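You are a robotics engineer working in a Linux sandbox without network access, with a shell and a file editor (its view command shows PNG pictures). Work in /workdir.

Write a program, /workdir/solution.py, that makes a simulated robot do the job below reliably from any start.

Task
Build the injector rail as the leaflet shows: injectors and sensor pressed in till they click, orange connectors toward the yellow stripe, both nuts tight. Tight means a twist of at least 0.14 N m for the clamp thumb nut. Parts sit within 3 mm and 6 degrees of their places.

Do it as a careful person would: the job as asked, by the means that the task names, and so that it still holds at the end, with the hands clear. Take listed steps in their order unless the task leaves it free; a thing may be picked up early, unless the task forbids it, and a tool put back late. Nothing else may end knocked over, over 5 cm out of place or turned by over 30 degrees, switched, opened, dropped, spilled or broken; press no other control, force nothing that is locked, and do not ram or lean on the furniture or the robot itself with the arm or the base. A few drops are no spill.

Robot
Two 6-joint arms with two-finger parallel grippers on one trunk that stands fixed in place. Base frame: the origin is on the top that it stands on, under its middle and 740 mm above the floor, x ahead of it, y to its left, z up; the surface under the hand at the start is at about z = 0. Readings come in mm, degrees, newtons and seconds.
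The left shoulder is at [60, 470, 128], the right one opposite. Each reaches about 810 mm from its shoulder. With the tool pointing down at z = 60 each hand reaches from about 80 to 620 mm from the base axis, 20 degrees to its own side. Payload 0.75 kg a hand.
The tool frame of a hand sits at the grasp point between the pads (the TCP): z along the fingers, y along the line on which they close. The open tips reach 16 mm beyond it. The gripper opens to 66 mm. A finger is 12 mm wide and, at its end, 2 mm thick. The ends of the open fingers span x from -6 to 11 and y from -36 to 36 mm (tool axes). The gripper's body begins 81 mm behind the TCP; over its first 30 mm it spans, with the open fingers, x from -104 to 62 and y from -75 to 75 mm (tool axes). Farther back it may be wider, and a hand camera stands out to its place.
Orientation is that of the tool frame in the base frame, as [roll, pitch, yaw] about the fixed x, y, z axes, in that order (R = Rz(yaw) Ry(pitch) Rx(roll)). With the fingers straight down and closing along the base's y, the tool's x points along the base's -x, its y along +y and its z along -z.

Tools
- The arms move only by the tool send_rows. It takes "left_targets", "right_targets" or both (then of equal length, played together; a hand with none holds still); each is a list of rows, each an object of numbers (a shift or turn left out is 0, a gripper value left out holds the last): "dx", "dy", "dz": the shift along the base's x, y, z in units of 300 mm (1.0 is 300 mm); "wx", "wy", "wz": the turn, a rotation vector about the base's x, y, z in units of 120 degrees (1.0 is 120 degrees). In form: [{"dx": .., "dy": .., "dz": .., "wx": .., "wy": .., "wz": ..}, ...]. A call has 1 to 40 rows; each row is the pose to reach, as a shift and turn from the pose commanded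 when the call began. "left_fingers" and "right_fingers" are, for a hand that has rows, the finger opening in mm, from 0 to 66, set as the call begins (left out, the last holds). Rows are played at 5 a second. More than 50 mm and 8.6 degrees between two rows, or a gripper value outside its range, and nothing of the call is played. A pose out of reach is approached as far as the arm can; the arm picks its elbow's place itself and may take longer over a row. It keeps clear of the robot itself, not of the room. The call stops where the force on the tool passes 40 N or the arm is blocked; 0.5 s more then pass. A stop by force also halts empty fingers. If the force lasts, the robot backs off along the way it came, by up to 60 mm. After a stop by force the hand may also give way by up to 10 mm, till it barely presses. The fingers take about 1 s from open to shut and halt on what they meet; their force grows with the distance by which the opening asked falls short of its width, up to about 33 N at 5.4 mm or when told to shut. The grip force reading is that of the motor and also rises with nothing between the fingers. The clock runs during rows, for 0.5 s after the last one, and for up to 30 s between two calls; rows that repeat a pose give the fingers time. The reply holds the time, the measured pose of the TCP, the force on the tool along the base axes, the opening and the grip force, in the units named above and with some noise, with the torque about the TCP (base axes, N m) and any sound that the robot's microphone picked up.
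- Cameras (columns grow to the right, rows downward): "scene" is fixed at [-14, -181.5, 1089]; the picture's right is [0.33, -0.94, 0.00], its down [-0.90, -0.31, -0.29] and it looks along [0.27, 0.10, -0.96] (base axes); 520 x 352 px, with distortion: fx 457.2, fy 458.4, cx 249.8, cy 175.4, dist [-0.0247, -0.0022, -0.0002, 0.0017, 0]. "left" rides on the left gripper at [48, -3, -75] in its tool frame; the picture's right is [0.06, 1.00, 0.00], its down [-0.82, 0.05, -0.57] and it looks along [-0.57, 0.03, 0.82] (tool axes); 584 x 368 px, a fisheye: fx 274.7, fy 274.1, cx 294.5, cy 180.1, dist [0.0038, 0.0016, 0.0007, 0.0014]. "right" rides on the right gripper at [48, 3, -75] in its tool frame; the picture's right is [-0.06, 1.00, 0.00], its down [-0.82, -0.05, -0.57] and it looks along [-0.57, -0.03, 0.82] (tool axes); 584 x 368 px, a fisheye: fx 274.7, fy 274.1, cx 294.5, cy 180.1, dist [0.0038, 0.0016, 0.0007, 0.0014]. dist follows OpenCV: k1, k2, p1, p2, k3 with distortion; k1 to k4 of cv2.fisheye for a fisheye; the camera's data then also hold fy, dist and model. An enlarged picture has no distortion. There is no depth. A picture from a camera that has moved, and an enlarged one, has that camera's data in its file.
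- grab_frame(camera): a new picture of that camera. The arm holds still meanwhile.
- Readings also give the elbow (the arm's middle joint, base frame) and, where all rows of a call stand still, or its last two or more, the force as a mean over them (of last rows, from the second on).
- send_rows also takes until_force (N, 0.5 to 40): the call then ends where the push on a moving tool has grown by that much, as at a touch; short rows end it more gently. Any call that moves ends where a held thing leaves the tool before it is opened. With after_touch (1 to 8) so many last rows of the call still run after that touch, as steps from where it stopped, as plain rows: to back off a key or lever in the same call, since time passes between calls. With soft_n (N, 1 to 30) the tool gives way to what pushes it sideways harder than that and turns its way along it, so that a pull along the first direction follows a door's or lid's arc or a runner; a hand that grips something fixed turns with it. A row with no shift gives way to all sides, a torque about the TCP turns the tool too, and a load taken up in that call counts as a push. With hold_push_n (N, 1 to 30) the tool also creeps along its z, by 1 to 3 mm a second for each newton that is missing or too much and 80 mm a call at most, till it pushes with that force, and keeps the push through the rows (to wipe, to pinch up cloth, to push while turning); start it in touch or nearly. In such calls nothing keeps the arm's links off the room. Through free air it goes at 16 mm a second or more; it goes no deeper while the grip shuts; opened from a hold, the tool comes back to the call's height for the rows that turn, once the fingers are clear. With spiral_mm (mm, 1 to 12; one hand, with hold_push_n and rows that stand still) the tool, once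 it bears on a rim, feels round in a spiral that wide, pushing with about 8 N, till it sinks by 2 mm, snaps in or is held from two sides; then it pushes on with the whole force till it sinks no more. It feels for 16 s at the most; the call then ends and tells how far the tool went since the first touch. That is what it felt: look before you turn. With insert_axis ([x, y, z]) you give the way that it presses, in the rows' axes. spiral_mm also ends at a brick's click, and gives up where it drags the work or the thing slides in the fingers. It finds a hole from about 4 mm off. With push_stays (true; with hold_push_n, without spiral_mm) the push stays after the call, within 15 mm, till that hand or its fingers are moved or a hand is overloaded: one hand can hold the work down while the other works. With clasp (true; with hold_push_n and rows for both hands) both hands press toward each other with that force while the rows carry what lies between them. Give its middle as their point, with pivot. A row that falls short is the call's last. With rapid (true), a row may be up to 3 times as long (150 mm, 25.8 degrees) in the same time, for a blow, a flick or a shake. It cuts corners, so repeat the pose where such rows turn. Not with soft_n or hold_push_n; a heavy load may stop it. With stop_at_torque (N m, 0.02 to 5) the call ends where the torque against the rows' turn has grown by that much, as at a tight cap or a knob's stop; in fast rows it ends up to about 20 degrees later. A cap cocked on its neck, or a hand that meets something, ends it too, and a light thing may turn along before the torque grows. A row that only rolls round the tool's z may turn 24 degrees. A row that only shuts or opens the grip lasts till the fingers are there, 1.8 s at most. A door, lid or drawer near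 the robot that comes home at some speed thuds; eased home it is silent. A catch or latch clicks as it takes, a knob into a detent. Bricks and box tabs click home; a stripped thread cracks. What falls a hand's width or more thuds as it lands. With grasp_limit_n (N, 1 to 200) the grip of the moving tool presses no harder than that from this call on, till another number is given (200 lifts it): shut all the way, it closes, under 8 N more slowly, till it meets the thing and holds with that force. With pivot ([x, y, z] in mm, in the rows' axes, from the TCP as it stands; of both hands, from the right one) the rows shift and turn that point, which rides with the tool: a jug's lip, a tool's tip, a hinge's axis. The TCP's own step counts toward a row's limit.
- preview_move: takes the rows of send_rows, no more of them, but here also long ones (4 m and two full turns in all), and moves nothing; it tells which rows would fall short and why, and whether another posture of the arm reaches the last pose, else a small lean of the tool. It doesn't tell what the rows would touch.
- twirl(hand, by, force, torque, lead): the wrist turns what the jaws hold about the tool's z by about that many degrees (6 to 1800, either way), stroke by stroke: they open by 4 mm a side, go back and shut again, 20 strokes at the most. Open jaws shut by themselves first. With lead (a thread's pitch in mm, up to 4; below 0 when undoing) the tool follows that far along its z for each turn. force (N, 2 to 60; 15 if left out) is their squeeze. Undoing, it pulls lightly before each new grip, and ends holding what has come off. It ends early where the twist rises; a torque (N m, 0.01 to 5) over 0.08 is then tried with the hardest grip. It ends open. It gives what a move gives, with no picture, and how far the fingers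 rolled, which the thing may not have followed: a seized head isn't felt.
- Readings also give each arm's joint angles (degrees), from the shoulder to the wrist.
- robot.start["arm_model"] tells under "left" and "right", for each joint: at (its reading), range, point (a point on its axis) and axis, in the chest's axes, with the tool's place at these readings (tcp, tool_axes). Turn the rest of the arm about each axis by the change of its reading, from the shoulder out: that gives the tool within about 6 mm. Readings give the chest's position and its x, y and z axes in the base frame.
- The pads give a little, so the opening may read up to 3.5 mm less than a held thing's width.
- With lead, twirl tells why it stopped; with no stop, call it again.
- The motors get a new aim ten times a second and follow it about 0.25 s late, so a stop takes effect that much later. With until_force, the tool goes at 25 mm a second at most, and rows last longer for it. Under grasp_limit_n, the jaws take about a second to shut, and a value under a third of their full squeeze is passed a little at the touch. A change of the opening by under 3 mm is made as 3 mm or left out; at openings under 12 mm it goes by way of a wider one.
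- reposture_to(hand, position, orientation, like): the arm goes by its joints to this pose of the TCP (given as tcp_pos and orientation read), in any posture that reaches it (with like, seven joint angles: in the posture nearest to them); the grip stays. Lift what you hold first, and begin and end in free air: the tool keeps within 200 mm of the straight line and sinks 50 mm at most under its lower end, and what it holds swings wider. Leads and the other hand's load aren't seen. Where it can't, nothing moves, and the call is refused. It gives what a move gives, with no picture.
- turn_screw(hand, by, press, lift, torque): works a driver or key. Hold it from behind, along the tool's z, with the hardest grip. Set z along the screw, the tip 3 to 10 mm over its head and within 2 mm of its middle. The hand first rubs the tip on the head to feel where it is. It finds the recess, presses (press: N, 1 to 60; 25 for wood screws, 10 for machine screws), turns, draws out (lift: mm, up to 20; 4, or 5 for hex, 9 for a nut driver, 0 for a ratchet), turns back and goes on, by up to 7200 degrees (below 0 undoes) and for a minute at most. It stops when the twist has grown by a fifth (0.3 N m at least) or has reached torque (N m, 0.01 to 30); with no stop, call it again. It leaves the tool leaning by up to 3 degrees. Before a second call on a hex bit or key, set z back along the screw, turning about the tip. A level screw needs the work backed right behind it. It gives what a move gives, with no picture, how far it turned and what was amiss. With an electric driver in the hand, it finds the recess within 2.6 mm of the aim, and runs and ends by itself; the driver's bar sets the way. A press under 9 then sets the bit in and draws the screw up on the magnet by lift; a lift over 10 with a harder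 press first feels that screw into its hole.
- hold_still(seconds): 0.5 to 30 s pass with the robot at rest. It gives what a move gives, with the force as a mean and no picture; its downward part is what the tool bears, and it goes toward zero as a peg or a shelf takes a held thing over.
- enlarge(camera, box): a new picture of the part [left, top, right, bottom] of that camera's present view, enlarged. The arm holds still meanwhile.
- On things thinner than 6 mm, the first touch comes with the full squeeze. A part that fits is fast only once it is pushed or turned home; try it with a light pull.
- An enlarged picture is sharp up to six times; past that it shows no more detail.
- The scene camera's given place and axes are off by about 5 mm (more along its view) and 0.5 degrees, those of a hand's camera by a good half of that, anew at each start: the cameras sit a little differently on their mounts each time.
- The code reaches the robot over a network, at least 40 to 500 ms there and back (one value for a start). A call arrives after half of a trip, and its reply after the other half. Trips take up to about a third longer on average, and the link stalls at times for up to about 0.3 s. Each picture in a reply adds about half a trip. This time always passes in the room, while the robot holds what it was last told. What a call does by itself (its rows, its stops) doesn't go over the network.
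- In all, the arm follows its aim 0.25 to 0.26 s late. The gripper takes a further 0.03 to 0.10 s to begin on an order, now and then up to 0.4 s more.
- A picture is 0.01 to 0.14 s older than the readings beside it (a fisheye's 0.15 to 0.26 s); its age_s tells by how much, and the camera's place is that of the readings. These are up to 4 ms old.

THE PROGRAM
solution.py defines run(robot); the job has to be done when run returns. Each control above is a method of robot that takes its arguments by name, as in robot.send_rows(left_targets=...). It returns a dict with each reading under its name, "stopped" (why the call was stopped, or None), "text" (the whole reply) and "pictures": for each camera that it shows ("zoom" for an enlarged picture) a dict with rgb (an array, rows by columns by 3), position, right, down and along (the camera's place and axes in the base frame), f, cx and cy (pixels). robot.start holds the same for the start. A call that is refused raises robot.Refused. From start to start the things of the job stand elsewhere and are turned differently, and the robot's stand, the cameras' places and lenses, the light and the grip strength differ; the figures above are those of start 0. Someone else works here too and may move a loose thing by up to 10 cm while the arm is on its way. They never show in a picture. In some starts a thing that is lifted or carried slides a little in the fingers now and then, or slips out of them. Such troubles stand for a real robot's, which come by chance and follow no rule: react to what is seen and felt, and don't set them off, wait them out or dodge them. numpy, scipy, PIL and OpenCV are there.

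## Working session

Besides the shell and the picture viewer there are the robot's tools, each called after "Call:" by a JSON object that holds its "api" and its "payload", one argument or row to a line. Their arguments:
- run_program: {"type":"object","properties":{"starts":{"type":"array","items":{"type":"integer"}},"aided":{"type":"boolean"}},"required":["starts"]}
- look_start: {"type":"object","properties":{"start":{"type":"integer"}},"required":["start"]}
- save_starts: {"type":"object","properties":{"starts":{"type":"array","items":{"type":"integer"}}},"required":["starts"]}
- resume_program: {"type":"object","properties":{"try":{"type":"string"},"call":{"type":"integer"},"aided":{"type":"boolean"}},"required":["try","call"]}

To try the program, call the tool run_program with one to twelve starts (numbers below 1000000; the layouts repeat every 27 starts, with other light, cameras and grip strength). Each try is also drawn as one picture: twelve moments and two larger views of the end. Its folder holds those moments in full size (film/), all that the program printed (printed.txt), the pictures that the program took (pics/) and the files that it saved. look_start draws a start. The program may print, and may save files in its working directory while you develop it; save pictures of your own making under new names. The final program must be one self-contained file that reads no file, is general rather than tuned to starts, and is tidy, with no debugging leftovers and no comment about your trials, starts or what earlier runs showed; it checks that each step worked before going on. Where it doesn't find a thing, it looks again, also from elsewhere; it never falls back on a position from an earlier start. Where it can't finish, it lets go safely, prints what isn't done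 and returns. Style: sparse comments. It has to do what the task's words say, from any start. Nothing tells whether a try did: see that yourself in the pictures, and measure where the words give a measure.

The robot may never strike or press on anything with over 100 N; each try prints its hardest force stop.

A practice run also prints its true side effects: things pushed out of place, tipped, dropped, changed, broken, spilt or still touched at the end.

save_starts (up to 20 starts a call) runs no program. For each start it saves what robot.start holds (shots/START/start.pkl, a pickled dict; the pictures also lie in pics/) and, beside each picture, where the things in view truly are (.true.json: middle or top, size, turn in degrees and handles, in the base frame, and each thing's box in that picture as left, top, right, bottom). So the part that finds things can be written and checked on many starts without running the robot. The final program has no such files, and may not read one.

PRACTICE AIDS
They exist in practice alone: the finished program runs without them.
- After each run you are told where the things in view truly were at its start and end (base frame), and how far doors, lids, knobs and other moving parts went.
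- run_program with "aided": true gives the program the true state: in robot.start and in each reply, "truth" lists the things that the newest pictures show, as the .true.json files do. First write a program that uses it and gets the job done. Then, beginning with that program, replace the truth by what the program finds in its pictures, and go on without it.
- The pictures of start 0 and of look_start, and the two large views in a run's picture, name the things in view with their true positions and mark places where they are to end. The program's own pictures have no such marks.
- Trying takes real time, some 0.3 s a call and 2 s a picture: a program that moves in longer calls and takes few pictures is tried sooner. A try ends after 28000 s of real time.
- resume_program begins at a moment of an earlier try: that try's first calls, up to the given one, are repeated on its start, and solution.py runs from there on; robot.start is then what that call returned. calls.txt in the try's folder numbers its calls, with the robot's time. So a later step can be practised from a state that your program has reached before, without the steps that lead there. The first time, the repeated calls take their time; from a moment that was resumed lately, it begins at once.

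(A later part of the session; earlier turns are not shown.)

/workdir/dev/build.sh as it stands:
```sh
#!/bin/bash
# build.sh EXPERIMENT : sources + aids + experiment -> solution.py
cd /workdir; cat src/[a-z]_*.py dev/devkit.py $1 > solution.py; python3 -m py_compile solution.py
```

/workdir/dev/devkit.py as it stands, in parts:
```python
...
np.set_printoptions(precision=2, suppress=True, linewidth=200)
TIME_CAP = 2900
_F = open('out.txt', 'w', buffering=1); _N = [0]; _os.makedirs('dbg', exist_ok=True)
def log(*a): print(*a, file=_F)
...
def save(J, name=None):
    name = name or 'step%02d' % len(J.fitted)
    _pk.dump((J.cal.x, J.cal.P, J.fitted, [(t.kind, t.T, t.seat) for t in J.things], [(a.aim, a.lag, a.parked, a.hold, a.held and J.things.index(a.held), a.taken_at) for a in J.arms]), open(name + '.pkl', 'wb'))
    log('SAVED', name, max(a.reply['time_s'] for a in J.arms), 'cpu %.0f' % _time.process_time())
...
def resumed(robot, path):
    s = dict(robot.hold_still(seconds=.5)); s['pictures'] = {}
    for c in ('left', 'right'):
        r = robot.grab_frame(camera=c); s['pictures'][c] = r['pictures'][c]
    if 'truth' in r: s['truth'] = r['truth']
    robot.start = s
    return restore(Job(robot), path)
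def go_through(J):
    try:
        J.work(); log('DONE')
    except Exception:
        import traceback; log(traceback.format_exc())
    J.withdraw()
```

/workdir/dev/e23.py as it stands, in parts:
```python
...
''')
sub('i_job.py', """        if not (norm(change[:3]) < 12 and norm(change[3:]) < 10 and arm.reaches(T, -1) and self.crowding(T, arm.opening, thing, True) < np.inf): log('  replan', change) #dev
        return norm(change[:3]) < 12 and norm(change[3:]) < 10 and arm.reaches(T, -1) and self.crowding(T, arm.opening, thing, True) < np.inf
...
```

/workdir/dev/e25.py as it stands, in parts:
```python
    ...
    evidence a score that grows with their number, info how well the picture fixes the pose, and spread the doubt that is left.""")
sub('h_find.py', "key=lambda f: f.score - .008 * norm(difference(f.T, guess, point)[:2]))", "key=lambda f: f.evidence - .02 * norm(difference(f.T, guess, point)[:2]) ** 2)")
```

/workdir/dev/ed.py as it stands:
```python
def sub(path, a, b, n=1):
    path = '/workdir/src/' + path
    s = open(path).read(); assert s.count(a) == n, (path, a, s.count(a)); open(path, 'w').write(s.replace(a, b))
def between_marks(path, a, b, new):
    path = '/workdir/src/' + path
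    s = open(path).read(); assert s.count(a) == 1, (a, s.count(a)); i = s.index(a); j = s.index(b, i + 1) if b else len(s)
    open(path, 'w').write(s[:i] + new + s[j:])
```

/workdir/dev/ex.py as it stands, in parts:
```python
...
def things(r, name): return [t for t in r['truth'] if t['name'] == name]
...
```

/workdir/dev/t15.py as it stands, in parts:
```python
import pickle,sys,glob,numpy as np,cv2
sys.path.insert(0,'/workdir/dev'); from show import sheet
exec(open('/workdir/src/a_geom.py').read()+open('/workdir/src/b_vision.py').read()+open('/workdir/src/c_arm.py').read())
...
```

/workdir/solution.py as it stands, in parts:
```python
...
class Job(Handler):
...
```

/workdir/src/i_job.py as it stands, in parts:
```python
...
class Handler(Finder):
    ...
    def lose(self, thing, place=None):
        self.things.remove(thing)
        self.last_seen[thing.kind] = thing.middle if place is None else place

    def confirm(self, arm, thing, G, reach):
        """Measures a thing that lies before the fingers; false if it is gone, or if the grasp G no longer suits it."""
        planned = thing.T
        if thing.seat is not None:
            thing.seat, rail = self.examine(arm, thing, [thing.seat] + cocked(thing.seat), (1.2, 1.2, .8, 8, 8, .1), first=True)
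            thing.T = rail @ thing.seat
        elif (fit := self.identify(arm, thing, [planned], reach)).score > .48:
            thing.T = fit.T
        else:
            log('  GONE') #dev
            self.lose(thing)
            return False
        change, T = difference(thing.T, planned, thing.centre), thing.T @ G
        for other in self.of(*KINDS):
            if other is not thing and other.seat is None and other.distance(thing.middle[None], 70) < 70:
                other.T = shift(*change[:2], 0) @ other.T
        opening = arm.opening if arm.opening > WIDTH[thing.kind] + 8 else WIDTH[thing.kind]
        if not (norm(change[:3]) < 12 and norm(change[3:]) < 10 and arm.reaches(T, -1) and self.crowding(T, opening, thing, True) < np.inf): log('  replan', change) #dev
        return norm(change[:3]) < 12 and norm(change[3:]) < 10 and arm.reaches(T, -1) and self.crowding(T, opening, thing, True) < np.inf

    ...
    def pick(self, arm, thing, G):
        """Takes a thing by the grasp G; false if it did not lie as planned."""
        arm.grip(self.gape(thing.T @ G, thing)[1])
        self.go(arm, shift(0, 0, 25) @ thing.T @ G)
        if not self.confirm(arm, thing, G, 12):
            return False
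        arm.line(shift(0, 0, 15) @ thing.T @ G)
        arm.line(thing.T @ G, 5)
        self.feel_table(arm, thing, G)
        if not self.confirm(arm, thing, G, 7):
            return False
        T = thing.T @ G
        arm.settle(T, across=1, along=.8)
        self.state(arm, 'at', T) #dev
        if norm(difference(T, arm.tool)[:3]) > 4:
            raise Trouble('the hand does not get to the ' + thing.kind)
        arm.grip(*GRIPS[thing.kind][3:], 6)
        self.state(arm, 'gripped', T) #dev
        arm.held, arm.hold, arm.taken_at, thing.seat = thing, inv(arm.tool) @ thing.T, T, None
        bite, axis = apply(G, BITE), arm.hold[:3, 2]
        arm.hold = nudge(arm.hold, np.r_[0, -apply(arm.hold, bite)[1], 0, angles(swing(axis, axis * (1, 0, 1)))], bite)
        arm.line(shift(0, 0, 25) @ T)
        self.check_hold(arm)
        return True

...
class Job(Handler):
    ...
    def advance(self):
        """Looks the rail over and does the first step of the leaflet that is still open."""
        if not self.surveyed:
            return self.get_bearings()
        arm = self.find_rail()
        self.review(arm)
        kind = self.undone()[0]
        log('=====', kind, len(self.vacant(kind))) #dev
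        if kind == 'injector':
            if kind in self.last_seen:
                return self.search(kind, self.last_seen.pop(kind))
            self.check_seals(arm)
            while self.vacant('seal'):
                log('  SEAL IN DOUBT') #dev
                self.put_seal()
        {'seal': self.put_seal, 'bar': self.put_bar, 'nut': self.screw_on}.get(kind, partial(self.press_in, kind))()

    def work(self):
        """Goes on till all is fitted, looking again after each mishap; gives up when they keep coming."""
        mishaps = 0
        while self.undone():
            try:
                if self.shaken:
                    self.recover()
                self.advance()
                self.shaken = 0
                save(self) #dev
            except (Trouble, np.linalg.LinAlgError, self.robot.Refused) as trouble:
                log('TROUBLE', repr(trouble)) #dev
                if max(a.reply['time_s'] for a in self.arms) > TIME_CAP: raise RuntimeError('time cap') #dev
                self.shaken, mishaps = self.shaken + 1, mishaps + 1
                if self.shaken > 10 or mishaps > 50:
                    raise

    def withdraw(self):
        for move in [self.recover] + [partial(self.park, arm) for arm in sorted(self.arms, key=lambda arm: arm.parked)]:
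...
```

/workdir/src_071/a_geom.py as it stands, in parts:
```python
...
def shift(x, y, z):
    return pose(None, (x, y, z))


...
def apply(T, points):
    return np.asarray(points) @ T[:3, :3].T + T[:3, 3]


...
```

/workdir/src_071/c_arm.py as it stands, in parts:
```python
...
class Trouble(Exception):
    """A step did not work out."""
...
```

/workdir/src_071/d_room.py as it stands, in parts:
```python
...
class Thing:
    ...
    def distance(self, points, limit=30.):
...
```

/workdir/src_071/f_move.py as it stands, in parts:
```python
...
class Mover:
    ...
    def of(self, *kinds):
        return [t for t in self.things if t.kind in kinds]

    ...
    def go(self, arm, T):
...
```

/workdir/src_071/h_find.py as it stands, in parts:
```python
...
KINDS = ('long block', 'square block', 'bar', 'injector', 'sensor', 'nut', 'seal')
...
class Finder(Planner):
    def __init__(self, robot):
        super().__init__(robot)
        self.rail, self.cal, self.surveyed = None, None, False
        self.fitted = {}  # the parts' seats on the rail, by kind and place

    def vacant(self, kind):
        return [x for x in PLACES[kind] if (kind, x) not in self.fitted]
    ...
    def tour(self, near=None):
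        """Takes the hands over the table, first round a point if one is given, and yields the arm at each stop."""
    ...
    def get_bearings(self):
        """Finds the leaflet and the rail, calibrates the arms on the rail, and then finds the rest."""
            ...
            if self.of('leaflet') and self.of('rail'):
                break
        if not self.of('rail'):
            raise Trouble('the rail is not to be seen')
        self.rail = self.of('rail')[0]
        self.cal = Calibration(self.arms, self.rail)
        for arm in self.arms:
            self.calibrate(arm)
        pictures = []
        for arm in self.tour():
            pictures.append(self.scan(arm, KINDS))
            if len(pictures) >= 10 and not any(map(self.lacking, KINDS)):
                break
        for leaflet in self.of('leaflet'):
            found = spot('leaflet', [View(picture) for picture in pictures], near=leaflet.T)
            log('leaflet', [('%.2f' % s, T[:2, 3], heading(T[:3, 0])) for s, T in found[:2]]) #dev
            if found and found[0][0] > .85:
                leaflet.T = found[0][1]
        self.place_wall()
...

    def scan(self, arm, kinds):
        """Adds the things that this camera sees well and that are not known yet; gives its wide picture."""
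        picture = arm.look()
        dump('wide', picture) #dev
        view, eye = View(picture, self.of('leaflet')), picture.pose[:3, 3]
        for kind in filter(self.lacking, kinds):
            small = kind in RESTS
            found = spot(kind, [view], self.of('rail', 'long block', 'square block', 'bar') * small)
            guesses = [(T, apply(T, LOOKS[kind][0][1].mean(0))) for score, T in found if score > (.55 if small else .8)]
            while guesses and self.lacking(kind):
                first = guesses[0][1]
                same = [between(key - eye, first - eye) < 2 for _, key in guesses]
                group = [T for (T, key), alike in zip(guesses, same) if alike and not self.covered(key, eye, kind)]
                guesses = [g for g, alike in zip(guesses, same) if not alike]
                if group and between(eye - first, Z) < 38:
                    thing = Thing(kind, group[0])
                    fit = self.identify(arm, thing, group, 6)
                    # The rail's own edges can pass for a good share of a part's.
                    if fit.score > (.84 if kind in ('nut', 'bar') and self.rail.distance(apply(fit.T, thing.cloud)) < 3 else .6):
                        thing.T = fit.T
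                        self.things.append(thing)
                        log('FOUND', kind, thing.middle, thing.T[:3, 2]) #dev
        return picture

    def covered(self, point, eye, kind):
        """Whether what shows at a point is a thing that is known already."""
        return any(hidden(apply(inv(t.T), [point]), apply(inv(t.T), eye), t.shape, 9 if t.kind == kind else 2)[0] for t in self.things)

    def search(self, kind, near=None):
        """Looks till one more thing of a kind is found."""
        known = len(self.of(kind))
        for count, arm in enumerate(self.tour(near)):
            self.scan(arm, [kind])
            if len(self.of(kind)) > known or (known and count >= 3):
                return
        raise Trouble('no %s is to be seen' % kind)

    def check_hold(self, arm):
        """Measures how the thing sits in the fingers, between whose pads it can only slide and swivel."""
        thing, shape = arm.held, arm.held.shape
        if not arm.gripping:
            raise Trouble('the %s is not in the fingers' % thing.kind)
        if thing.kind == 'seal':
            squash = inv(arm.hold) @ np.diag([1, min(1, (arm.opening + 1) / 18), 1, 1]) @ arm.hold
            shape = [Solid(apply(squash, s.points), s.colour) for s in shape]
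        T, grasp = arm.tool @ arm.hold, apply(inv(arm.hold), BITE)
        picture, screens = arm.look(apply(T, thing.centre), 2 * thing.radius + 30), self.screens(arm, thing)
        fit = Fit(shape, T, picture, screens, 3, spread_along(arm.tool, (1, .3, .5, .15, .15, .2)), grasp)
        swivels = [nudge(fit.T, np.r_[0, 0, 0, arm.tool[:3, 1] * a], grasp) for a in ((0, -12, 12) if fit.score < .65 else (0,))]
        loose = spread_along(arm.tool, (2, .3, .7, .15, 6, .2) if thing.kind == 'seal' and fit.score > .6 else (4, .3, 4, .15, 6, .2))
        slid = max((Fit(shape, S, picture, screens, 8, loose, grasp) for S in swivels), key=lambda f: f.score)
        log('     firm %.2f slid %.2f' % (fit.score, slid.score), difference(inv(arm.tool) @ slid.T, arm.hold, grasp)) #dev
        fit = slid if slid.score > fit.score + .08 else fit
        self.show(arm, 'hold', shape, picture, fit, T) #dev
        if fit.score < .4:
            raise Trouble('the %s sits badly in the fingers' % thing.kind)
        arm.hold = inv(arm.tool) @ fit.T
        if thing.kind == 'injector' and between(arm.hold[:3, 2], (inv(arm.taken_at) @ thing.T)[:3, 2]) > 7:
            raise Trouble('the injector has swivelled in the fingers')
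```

```bash
cd /workdir; cat src/c_arm.py src/d_room.py src/e_zcalib.py
```

```text
# ---------------------------------------------------------------- the arms

UPPER_ARM, FOREARM, HAND, CRANK = 305.94, 300., 199.8, 11.31
LOWEST, HIGHEST = np.array([-165, -95, 22, -165, 12, -170]), np.array([165, 66, 172, 165, 123, 170])
# A soft joint's command less its angle, as it turns down and up: by friction alone, and per 100 mm of lever under gravity.
LAG = np.array([[-.16, -.35, -.63, -.14, -.24, -.18], [.14, .38, .05, .14, .16, .1]])
SAG = np.array([[0, -.52, 0, -.46, -.18, 0], [0, -.15, 0, -.46, -.26, 0]])
STIFFNESS = np.array([2.9, 4.2, 7.2, 1.5, 4.5, .7])  # N m per degree
SHOULDER_JOINT, ROLL_JOINT = np.eye(6)[[1, 5]]
PAD = 3.3  # the middle of the fingertips along the tool's x
BITE = (PAD, 0, 12)  # where a held part swivels between the pads


class Trouble(Exception):
    """A step did not work out."""


class Stopped(Trouble):
    """The robot broke a move off."""


class Missing(Trouble):
    """A thing is not to be seen where it was."""


def skeleton(q):
    """Elbow, wrist and tool pose, from the shoulder."""
    R = turn(Z * q[0])
    elbow = (R @ turn(Y * (q[1] + CRANK)))[:, 2] * UPPER_ARM
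    R = R @ turn(Y * (q[1] + q[2]))
    wrist = elbow + R[:, 2] * FOREARM
    R = R @ turn(Z * q[3]) @ turn(Y * q[4]) @ turn(Z * q[5])
    return elbow, wrist, pose(R, wrist + R[:, 2] * HAND)


def joints(T):
    """The joint angles for one tool pose, or for a stack of them."""
    x, y, z = np.moveaxis(T[..., :3, 3] - T[..., :3, 2] * HAND, -1, 0)
    waist = np.arctan2(y, x)
    bend = np.arccos(np.clip((x * x + y * y + z * z - UPPER_ARM ** 2 - FOREARM ** 2) / (2 * UPPER_ARM * FOREARM), -1, 1))
    lean = np.arctan2(np.hypot(x, y), z) - np.arctan2(FOREARM * np.sin(bend), UPPER_ARM + FOREARM * np.cos(bend))
    a, b, c = np.moveaxis(T[..., :3, :3], (-2, -1), (0, 1))
    a, b = np.cos(waist) * a + np.sin(waist) * b, np.cos(waist) * b - np.sin(waist) * a
    a, c = np.cos(lean + bend) * a - np.sin(lean + bend) * c, np.sin(lean + bend) * a + np.cos(lean + bend) * c
    q = np.stack([waist, lean, bend, np.arctan2(b[2], a[2]), np.arccos(np.clip(c[2], -1, 1)), np.arctan2(c[1], -c[0])], -1)
    return np.degrees(q) + (0, -CRANK, CRANK, 0, 0, 0)


def levers(q):
    elbow, wrist, T = skeleton(q)
    forearm, side = unit(wrist - elbow), turn(Z * q[0])[:, 1]
    hand = np.cross(Z, T[:3, 2])
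    return np.array([0, np.cross(Z, .2 * elbow + .8 * wrist + 50 * T[:3, 2]) @ side / 100, 0, hand @ forearm, hand @ unit(np.cross(forearm, T[:3, 2])), 0])


class Arm:
    """Poses are true ones: the readings, put right by error (joint offsets, base shift, camera mount) and by the height felt at a spot."""

    def __init__(self, robot, side):
        self.robot, self.side, self.sign = robot, side, 1 if side == 'left' else -1
        self.base, self.wall = shift(60, 470 * self.sign, 128), np.inf
        self.error, self.felt = np.zeros(15), 0.
        self.lens = Picture(robot.start['pictures'][side])
        self.note(robot.start)
        self.bracket = inv(self.tool) @ self.lens.given
        self.lag, self.heard = LAG, ''
        self.held, self.hold, self.taken_at, self.parked = None, None, None, False
        self.recall()

    def note(self, reply):
        r, p, y = reply[self.side + '_orientation']
        self.q = joints(inv(self.base) @ pose(turn(Z * y) @ turn(Y * p) @ turn(X * r), reply[self.side + '_tcp_pos']))
        self.carrier = None
        self.opening, self.squeeze, self.force, self.torque = (
            np.array(reply[self.side + key]) for key in ('_opening', '_finger_force', '_force', '_ft_torque'))
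        self.reply = reply #dev

    def recall(self):
        """Works out the commanded posture from the motors' effort, after the robot has changed it."""
        self.aim, self.doubt = self.pushing(self.q, -self.force, -self.torque), 1.

    def tool_at(self, q, error=None):
        e = self.error if error is None else error
        return shift(*e[6:9] + Z * self.felt) @ self.base @ skeleton(q + e[:6])[2]

    def mount(self, error=None):
        e = self.error if error is None else error
        return self.bracket @ pose(turn(e[12:]), e[9:12])

    @property
    def tool(self):
        return self.tool_at(self.q)

    def solve(self, T):
        return wrap(joints(shift(*-self.error[6:9] - Z * self.felt - self.base[:3, 3]) @ T) - self.error[:6])

    def elbow_room(self, q):
        """The gap between the elbow and the wall on the left."""
        return self.wall - 25 - self.base[1, 3] - UPPER_ARM * np.sin(np.radians(q[..., 1] + CRANK)) * np.sin(np.radians(q[..., 0]))

    def reaches(self, T, spare=0):
        q = self.solve(T)
        return bool((q > LOWEST + spare).all() and (q < HIGHEST - spare).all() and self.elbow_room(q) > 22 + 5 * spare)

    def within_reach(self, T):
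        """T, leaning outward about the fingertips as far as the arm is too short for it."""
        for _ in range(80):
            if self.solve(T)[2] > LOWEST[2]:
                break
            T = nudge(T, np.r_[0, 0, 0, .4 * unit(np.cross(T[:3, 2], T[:3, 3] - self.base[:3, 3]))], BITE)
        return T

    def play(self, path, opening=None, **options):
        """Commands joint postures as rows; false if they ended at the torque asked for."""
        for first in range(0, len(path), 40):
            start, rows = skeleton(self.aim)[2], []
            for q in path[first:first + 40]:
                d = difference(skeleton(q)[2], start) / np.repeat((300, 120), 3)
                rows.append(dict(zip(('dx', 'dy', 'dz', 'wx', 'wy', 'wz'), d.tolist())))
            if opening is not None:
                options[self.side + '_fingers'] = float(opening)
            reply = self.robot.send_rows(**{self.side + '_targets': rows}, **options)
            self.note(reply)
            self.aim, why = q, reply['stopped']
            self.heard += reply['text'].partition('heard:')[2].partition('\n')[0]
            if why:
                log('  STOP', why, self.force, self.reply[self.side + '_ft_torque']) #dev
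                self.note(self.robot.send_rows(**{self.side + '_targets': [{}] * 2}))
                self.recall()
                if 'stop_at_torque' not in options:
                    raise Stopped('the %s arm was stopped: %s' % (self.side, why))
                return False
            if 'out of reach' in reply['text']:
                log('  SHORT', difference(self.tool, self.tool_at(q)), self.q) #dev
                self.recall()
                if norm(difference(self.tool, self.tool_at(q))[:3]) > 15:
                    raise Stopped('the %s arm fell short' % self.side)
        return True

    def steps(self, a, b, pace=40.):
        """Postures from a to b, evenly by the joints, none more than pace mm from the last."""
        n = 1
        while True:
            path = [a + (b - a) * k / n for k in range(n + 1)]
            poses = [skeleton(q)[2] for q in path]
            moves = np.array([difference(B, A) for A, B in zip(poses, poses[1:])])
            over = max(norm(moves[:, :3], axis=1).max() / pace, norm(moves[:, 3:], axis=1).max() / 7.5)
            if over <= 1:
                return path[1:]
            n = int(n * over) + 1

    def lead(self, q, way):
        """The command that brings the joints to q, each turning its way (-1, 1) or resting within its friction (0)."""
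        low, high = self.lag + SAG * levers(q)
        return q + (low + high) / 2 + way * (high - low) / 2

    def jacobian(self, q, point=(0, 0, 0)):
        return np.array([difference(self.tool_at(q + .01 * e), self.tool_at(q), point) * 100 for e in np.eye(6)]).T

    def pushing(self, q, force, torque=(0, 0, 0), point=(0, 0, 0)):
        """The command with which the tool's point, blocked at q, presses with this force."""
        return self.lead(q, 0) + np.r_[np.degrees(force) / 1000, torque] @ self.jacobian(q, point) / STIFFNESS

    def drive(self, goals, pace=40., learn=.12, relax=True):
        """Goes through these postures and comes to rest in the last; from its miss it learns the joints' lag."""
        path, last, aim, way = [], self.q, self.aim, np.zeros(6)
        for q in goals:
            if q is not last:
                way = np.sign(q - last) * (np.abs(q - last) > .02)
            ahead = self.lead(q, way)
            path += self.steps(aim, ahead, pace)
            last, aim = q, ahead
        self.play(path + [aim, aim] + [self.lead(last, 0)] * relax)
        miss = (last - self.q).clip(-.7, .7) * np.abs(way)
        self.lag = (self.lag + learn * miss * np.array([way < 0, way > 0])).clip(LAG - .9, LAG + .9)
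        if learn:
            self.aim, self.doubt = self.aim - .5 * self.doubt * miss, .6 * self.doubt

    def arrive(self, goals):
        """Drives through free air; after a wide miss, the commanded posture is worked out anew."""
        self.drive(goals)
        if norm(difference(self.tool, self.tool_at(goals[-1]))[:3]) > 7 and self.q[2] > 40:
            log('  RESYNC', self.q - goals[-1]) #dev
            self.lag = LAG
            self.recall()
            self.drive(goals[-1:])

    def line(self, T, pace=12., **options):
        start = self.tool
        d = difference(T, start)
        n = int(max(norm(d[:3]) / pace, norm(d[3:]) / 6)) + 1
        self.drive([self.solve(self.within_reach(nudge(start, d * k / n))) for k in range(1, n + 1)], **options)

    def settle(self, T, point=(0, 0, 0), across=.6, along=1.2, tilt=1., tries=12):
        """Brings the tool's point to its place in T, with as few joints as will do; along is the slack on the shoulder's arc."""
        if tries and norm(difference(T, self.tool, point)[:3]) > 4:
            self.line(T, 6)
        arc = self.jacobian(self.q, point)[:, 1]
        weight = (np.eye(6) - np.outer(arc / arc[2] * (1, 1, 0, 1, 1, 1), np.eye(6)[2])) / np.c_[[across, across, along, tilt, tilt, tilt]]
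        misses = []
        while True:
            d = weight @ difference(T, self.tool, point)
            misses.append(max(norm(d[:2]), abs(d[2]), norm(d[3:])))
            if misses[-1] < 1 or len(misses) > tries:
                return misses[-1] < 1
            if len(misses) > 4 and min(misses[-4:]) > max(2, .9 * min(misses[:-4])):  # blocked, or hunting
                log('  BLOCKED', np.array(misses), self.force) #dev
                self.lag = LAG
                self.recall()
                return False
            J = weight @ self.jacobian(self.q, point)
            choices = []
            for moving in itertools.product((0, 1), repeat=6):
                change = np.linalg.lstsq(J * moving, d, rcond=None)[0] * moving
                choices.append((norm(d - J @ change) ** 2 + .006 * ((J * moving) ** 2).sum(), change))
            change = min(choices[1:], key=lambda c: c[0])[1]
            self.drive([self.q + change], learn=.4)

    def dipped(self, q, depth, point=(0, 0, 0)):
        """The posture that is lower by the shoulder alone: the other joints stay stuck, so the tool keeps its line."""
        return q - SHOULDER_JOINT * depth / self.jacobian(q, point)[2, 1]

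    def dip(self, depth, point=(0, 0, 0), **options):
        self.drive([self.dipped(self.q, depth, point)], pace=2.5, learn=0, **options)

    def touch(self, points):
        """Dips till the lowest of these points of the tool bears on something, and gives its height there, or None."""
        def height():
            return apply(self.tool, points)[:, 2].min()

        start, aim, rate = height(), self.lead(self.q, SHOULDER_JOINT), -self.jacobian(self.q, BITE)[2, 1]
        for angle in np.arange(.7, 16 / rate + 1, .35):
            self.play([aim + SHOULDER_JOINT * angle] * 2)
            log('      touch %.2f %.2f %.2f' % (angle, height(), angle - (start - height()) / rate), self.force) #dev
            if angle - (start - height()) / rate > .65:
                self.push(0)
                return height()

    def push(self, force, point=(0, 0, 0)):
        aim = self.pushing(self.q, -Z * force, point=point)
        self.play(self.steps(self.aim, aim, 4) + [aim] * 2)

    def stroke(self, force):
        """Presses down with this force for a moment."""
        rest, aim = self.aim, self.pushing(self.q, -Z * force)
        self.play(self.steps(rest, aim, 9) + [aim] * 3 + self.steps(aim, rest, 18))

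    def roll(self, angle, pace=22., **options):
        """Turns the last joint alone, to that angle."""
        aim = self.aim + ROLL_JOINT * (angle - self.q[5])
        return self.play(list(np.linspace(self.aim, aim, int(abs(angle - self.q[5]) / pace) + 2)[1:]) + [aim] * 2, **options)

    def grip(self, opening, force=200, rows=2):
        self.play([self.aim] * rows, opening, grasp_limit_n=force)

    @property
    def gripping(self):
        return self.opening > 4 and self.squeeze > 1

    def look(self, point=None, size=150):
        """A picture from the hand: the whole view, or size mm round a point."""
        if point is None:
            picture = Picture(self.robot.grab_frame(camera=self.side)['pictures'][self.side])
        else:
            c = apply(inv(self.tool @ self.mount()), point)
            height, width = self.lens.rgb.shape[:2]
            half = np.clip(self.lens.f * np.arctan2(size / 2, norm(c)), 45, height / 2 - 1)
            u = self.lens.project(c)[0].clip(half, (width - half - 1, height - half - 1))
            picture = Picture(self.robot.enlarge(camera=self.side, box=np.r_[u - half, u + half].tolist())['pictures']['zoom'])
        if self.carrier is None:
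            self.carrier = inv(picture.given) @ self.base @ skeleton(self.q)[2]
        self.q = picture.q = joints(inv(self.base) @ picture.given @ self.carrier)
        picture.pose = self.tool @ self.mount()
        return picture

    def view(self, point, distance, R, above=0):
        """The tool pose with axes R whose camera sees a point from that far, so many degrees above the picture's middle."""
        camera = pose(R) @ self.mount() @ spin(X * above)
        return pose(R, point - camera[:3, 2] * distance - camera[:3, 3])


# ---------------------------------------------------------------- what stands in the way

SHAPES['long block'] = [box((-100, 100), (-35, 35), (0, 32), 'wood')]
SHAPES['square block'] = [box((-30, 30), (-30, 30), (0, 20), 'wood')]
SHAPES['leaflet'] = [Solid([(x, y, z) for x in (-215, 215) for y, z in ((-6, 0), (134, 275), (197, 0))])]
SHAPES['pole'] = [rod(48, 0, 50), Solid(np.vstack([ring(32, 40), ring(60, 700, -150)]))]
SHAPES['foot'] = [rod(108, 0, 22), rod(62, 0, 170)]
SHAPES['wall'] = [box((0, 100), (-1000, 1000), (0, 900))]


def lattice(xs, ys, zs, gap):
    axes = [np.linspace(a, b, int(abs(b - a) / gap) + 2) for a, b in (xs, ys, zs)]
    P = np.array(list(itertools.product(*axes)))
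    return P[((P == P.min(0)) | (P == P.max(0))).any(1)]


def cloud(shape, gap=5):
    """Points on the edges and faces of a shape."""
    out = []
    for s in shape:
        if s.planes is not None and len(s.points) == 8:
            out.append(lattice(*zip(s.points.min(0), s.points.max(0)), gap))
        elif s.planes is not None:
            low, high = s.points[:40:4], s.points[-40::4]
            out += [s.points[::4]] + [low + (high - low) * t for t in np.linspace(0, 1, int((high - low)[0, 2] / gap) + 2)]
    return np.vstack(out)


PALM = (-30, 30), (-76, 76), (-112, -74)
HAND_BODY = np.vstack([lattice(*PALM, 12), lattice((30, 63), (-10, 10), (-95, -66), 10),
                       lattice((-105, -40), (-23, 23), (-140, -80), 14), lattice((-35, 35), (-35, 35), (-230, -112), 20)])
FINGER = np.array([(np.interp(-z, (-16, 20, 48, 74), np.array((-1.7, -16.4, -28, -22)) * (1 - a) + np.array((8.3, 16.9, 27, 22)) * a),
                    np.interp(-z, (-16, 20, 48, 74), np.array((0, 4, 6, 6)) * (1 - b) + np.array((2, 14, 24, 25)) * b), z)
                   for z in np.arange(16, -75, -4.5) for a in np.linspace(0, 1, 3 if z > 0 else 7) for b in (0, 1)])


def hand_points(opening):
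    one = FINGER + Y * opening / 2
    return np.vstack([one, one * (1, -1, 1), HAND_BODY])


class Thing:
    def __init__(self, kind, T):
        self.kind, self.T, self.shape = kind, T, SHAPES[kind]
        self.seat = None  # its pose on the rail, once it has been stood there
        self.clicked = False
        corners = np.vstack([s.points for s in self.shape])
        self.centre = (corners.min(0) + corners.max(0)) / 2
        self.radius = norm(corners - self.centre, axis=1).max()

    @cached_property
    def cloud(self):
        return cloud(self.shape)

    @property
    def middle(self):
        return apply(self.T, self.centre)

    def bottom(self, T):
        return apply(T, self.cloud)[:, 2].min()

    def distance(self, points, limit=30.):
        points = points[norm(points - self.middle, axis=1) < self.radius + limit]
        if len(points):
            points = apply(inv(self.T), points)
            for s in self.shape:
                if s.planes is not None:
                    limit = min(limit, (points @ s.planes[:, :3].T + s.planes[:, 3]).max(1).min())
        return limit


def clearance(points, things, limit=30.):
    return min([limit] + [t.distance(points, limit) for t in things])


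# ---------------------------------------------------------------- calibration


class Calibration:
    """A Kalman filter over both arms' errors and the rail's place (x, y, z, turn)."""

    def __init__(self, arms, rail):
        self.arms, self.rail = arms, rail
        spread = [1.2, .6, .6, 3, 2.5, 3, 2, 2, 1.5, 2.5, 2.5, 4.5, .3, .3, .3]
        self.x, self.P = np.zeros(34), np.diag(np.r_[spread, spread, 1, 1, 1, 1]) ** 2
        self.place_rail(rail.T)

    def place_rail(self, T, spread=(12, 12, .3, 2)):
        self.x[30:] = T[0, 3], T[1, 3], 0, heading(T[:3, 0])
        self.P[30:], self.P[:, 30:] = 0, 0
        self.P[30:, 30:] = np.diag(spread) ** 2
        self.publish()

    def publish(self):
        self.arms[0].error, self.arms[1].error = self.x[:15], self.x[15:30]
        self.rail.T = pose(turn(Z * self.x[33]), self.x[30:33])

    def linearised(self, arm, picture, T, centre, own_fingers=False):
        """How far T, as seen in the picture, is from what the state foretells, and how that changes with the state."""
        seen, first = inv(picture.pose) @ T, 15 * self.arms.index(arm)

        def miss(x):
            tool = arm.tool_at(picture.q, x[first:first + 15])
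            foretold = tool if own_fingers else pose(turn(Z * x[33]), x[30:33])
            return difference(tool @ arm.mount(x[first:first + 15]) @ seen, foretold, centre)

        now = miss(self.x)
        return now, np.array([(miss(self.x + .01 * e) - now) * 100 for e in np.eye(34)]).T

    def update(self, arm, picture, fit, own_fingers=False):
        miss, J = self.linearised(arm, picture, fit.T, fit.centre, own_fingers)
        noise = 4 * inv(fit.info + 1e-4 * np.eye(6)) + np.diag([.25, .25, .3, .12, .12, .12]) ** 2
        S = J @ self.P @ J.T + noise
        if miss @ inv(S) @ miss > 60:
            return False
        K = self.P @ J.T @ inv(S)
        self.x, self.P = self.x - K @ miss, self.P - K @ J @ self.P
        self.publish()
        return True

    def follow(self, arm, picture, fit, play=1.):
        """Learns from a sight of the rail, which may have slid a little, or else have been moved."""
        self.P[30:, 30:] += np.diag([.7, .7, 0, .3]) ** 2 * play
        if not self.update(arm, picture, fit):
            log('  RAIL MOVED') #dev
            self.place_rail(fit.T)
            self.update(arm, picture, fit)
```

```bash
cd /workdir/dev; cat > /tmp/e1.py <<'EOF'
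import sys; sys.path.insert(0, '/workdir/dev')
from ed import *
sub('h_find.py', "        if fit.score < .4:\n            raise Trouble('the %s sits badly", "        if fit.score < .33:\n            raise Trouble('the %s sits badly")
sub('h_find.py', "        self.fitted = {}  # the parts' seats on the rail, by kind and place\n",
    "        self.fitted = {}  # the parts' seats on the rail, by kind and place\n        self.letdowns = []  # kinds and places of things that were not to be had where they seemed to be\n")
sub('h_find.py', "    def scan(self, arm, kinds):\n", "    def scan(self, arm, kinds, shunned=()):\n")
sub('h_find.py', """                    # The rail's own edges can pass for a good share of a part's.
                    if fit.score > (.84 if kind in ('nut', 'bar') and self.rail.distance(apply(fit.T, thing.cloud)) < 3 else .6):
                        thing.T = fit.T
                        self.things.append(thing)
""", """                    thing.T = fit.T
                    # The rail's own edges can pass for a good share of a part's.
                    least = .84 if kind in ('nut', 'bar') and self.rail.distance(apply(thing.T, thing.cloud)) < 3 else .6
                    doubtful = small and self.covered(thing.middle, eye, None) or sum(norm(thing.middle - p) < 15 for p in shunned) > 1
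                    if doubtful and fit.score > least: log('  DOUBTFUL', kind, thing.middle) #dev
                    if fit.score > least and not doubtful:
                        self.things.append(thing)
""")
between_marks('h_find.py', "    def search(self, kind, near=None):", "    def check_hold", '''    def search(self, kind, near=None):
        """Looks till one more thing of a kind is found; places that have let down twice come last."""
        known = len(self.of(kind))
        for shunned in ([place for other, place in self.letdowns if other == kind], []):
            for count, arm in enumerate(self.tour(near)):
                self.scan(arm, [kind], shunned)
                if len(self.of(kind)) > known or (known and count >= 3):
                    return
        raise Trouble('no %s is to be seen' % kind)

''')
sub('i_job.py', """        self.things.remove(thing)
        self.last_seen[thing.kind] = thing.middle if place is None else place
""", """        self.things.remove(thing)
        self.last_seen[thing.kind] = thing.middle if place is None else place
        if place is None:
            self.letdowns.append((thing.kind, thing.middle))
""")
sub('i_job.py', """        self.go(arm, shift(0, 0, 25) @ thing.T @ G)
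        if not self.confirm(arm, thing, G, 12):
""", """        try:
            self.go(arm, shift(0, 0, 25) @ thing.T @ G)
        except Trouble:
            self.lose(thing)
            raise
        if not self.confirm(arm, thing, G, 12):
""")
sub('i_job.py', """                if self.shaken > 10 or mishaps > 50:
                    raise
""", """                if self.shaken > 10 or mishaps > 50:
                    raise
                self.surveyed &= self.shaken != 6 or mishaps > 25
""")
sub('h_find.py', """        pictures = []
        for arm in self.tour():
""", """        pictures, self.things = [], [thing for thing in self.things if thing.kind not in KINDS or thing.seat is not None]
        for arm in self.tour():
""")
EOF
python3 /tmp/e1.py; grep -n "def get_bearings" -A32 ../src/h_find.py
```

```text
90:    def get_bearings(self):
91-        """Finds the leaflet and the rail, calibrates the arms on the rail, and then finds the rest."""
92-        for arm in self.arms:
93-            self.park(arm)
94-        for picture in itertools.chain([self.scene()], (arm.look() for arm in self.tour())):
95-            for kind in ('leaflet', 'rail'):
96-                found = [] if self.of(kind) else spot(kind, [View(picture, self.of('leaflet'))])
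97-                log(kind, [('%.2f' % s, T[:2, 3], heading(T[:3, 0])) for s, T in found[:2]], dump('start', picture)) #dev
98-                if found and found[0][0] > .82:
99-                    self.things.append(Thing(kind, found[0][1]))
100-            if self.of('leaflet') and self.of('rail'):
101-                break
102-        if not self.of('rail'):
103-            raise Trouble('the rail is not to be seen')
104-        self.rail = self.of('rail')[0]
105-        self.cal = Calibration(self.arms, self.rail)
106-        for arm in self.arms:
107-            self.calibrate(arm)
108-        pictures, self.things = [], [thing for thing in self.things if thing.kind not in KINDS or thing.seat is not None]
109-        for arm in self.tour():
110-            pictures.append(self.scan(arm, KINDS))
111-            if len(pictures) >= 10 and not any(map(self.lacking, KINDS)):
112-                break
113-        for leaflet in self.of('leaflet'):
114-            found = spot('leaflet', [View(picture) for picture in pictures], near=leaflet.T)
115-            log('leaflet', [('%.2f' % s, T[:2, 3], heading(T[:3, 0])) for s, T in found[:2]]) #dev
116-            if found and found[0][0] > .85:
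117-                leaflet.T = found[0][1]
118-        self.place_wall()
119-        self.surveyed = True
120-
121-    def calibrate(self, arm):
122-        """Finds the arm's errors from the sight of its fingertips, and of the rail from several sides."""
```

```bash
cd /workdir/dev; cat > /tmp/e2.py <<'EOF'
import sys; sys.path.insert(0, '/workdir/dev')
from ed import *
sub('h_find.py', "    def scan(self, arm, kinds, shunned=()):\n", "    def scan(self, arm, kinds):\n")
sub('h_find.py', """                    doubtful = small and self.covered(thing.middle, eye, None) or sum(norm(thing.middle - p) < 15 for p in shunned) > 1
""", """                    letdowns = sum(other == kind and norm(thing.middle - place) < 15 for other, place in self.letdowns)
                    doubtful = letdowns > 1 or (small and self.covered(thing.middle, eye, None))
""")
between_marks('h_find.py', "    def search(self, kind, near=None):", "    def check_hold", '''    def search(self, kind, near=None):
        """Looks till one more thing of a kind is found; if none is, doubtful places get another chance."""
        known = len(self.of(kind))
        for count, arm in enumerate(self.tour(near)):
            self.scan(arm, [kind])
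            if len(self.of(kind)) > known or (known and count >= 3):
                return
        self.letdowns.clear()
        raise Trouble('no %s is to be seen' % kind)

''')
sub('i_job.py', """                self.surveyed &= self.shaken != 6 or mishaps > 25
""", """                if self.shaken == 6:
                    self.surveyed = False
""")
sub('i_job.py', """            return self.get_bearings()
""", """            self.get_bearings()
            save(self) #dev
""")
EOF
python3 /tmp/e2.py; cat > x16.py <<'EOF'
def run(robot):
    import glob
    J = resumed(robot, PATH)
    J.surveyed = False
    J.shaken = 6
    go_through(J)
EOF
ls ../runs | tail -30; grep -h SAVED ../runs/067_start67/out.txt; grep -n "" ../runs/067_start67/calls.txt | tail -2
```

```text
066_start50
066_start51
066_start53
067_start58
067_start59
067_start61
067_start63
067_start65
067_start66
067_start67
067_start69
067_start71
067_start73
067_start74
067_start76
068_start67
069_start67
070_start67
071_start108
071_start109
071_start110
071_start111
071_start112
071_start113
071_start114
071_start115
071_start116
071_start117
071_start118
071_start119
SAVED step00 139.1 cpu 12
SAVED step01 235.0 cpu 18
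SAVED step02 311.9 cpu 23
SAVED step03 455.2 cpu 33
SAVED step04 580.3 cpu 43
SAVED step05 692.4 cpu 48
SAVED step05 767.0 cpu 53
SAVED step06 888.8 cpu 60
SAVED step07 1011.3 cpu 68
SAVED step07 1096.8 cpu 81
SAVED step08 1291.1 cpu 104
SAVED step09 1866.8 cpu 132
SAVED step10 1960.1 cpu 136
SAVED step11 2370.5 cpu 146
SAVED step12 2715.5 cpu 156
1389:1389 2730.2 s send_rows
1390:1390 2732.1 s send_rows
```

```bash
cd /workdir; cat > dev/x16.py <<'EOF'
def run(robot):
    J = Job(robot)
    k = int(abs(robot.start['left_tcp_pos'][0] * 10) + abs(robot.start['right_tcp_pos'][1] * 10)) % 22
    log('RESURVEY AT', k)
    old, done = J.advance, []
    def advance():
        if len(J.fitted) == k and J.surveyed and not done:
            done.append(1); J.surveyed = False; log('RESURVEY NOW')
        old()
    J.advance = advance
    go_through(J)
EOF
bash dev/build.sh dev/x16.py; sed -i 's/TIME_CAP = 2900/TIME_CAP = 3200/' dev/devkit.py; bash dev/build.sh dev/x16.py; wc -l solution.py
```

```text
2082 solution.py
```

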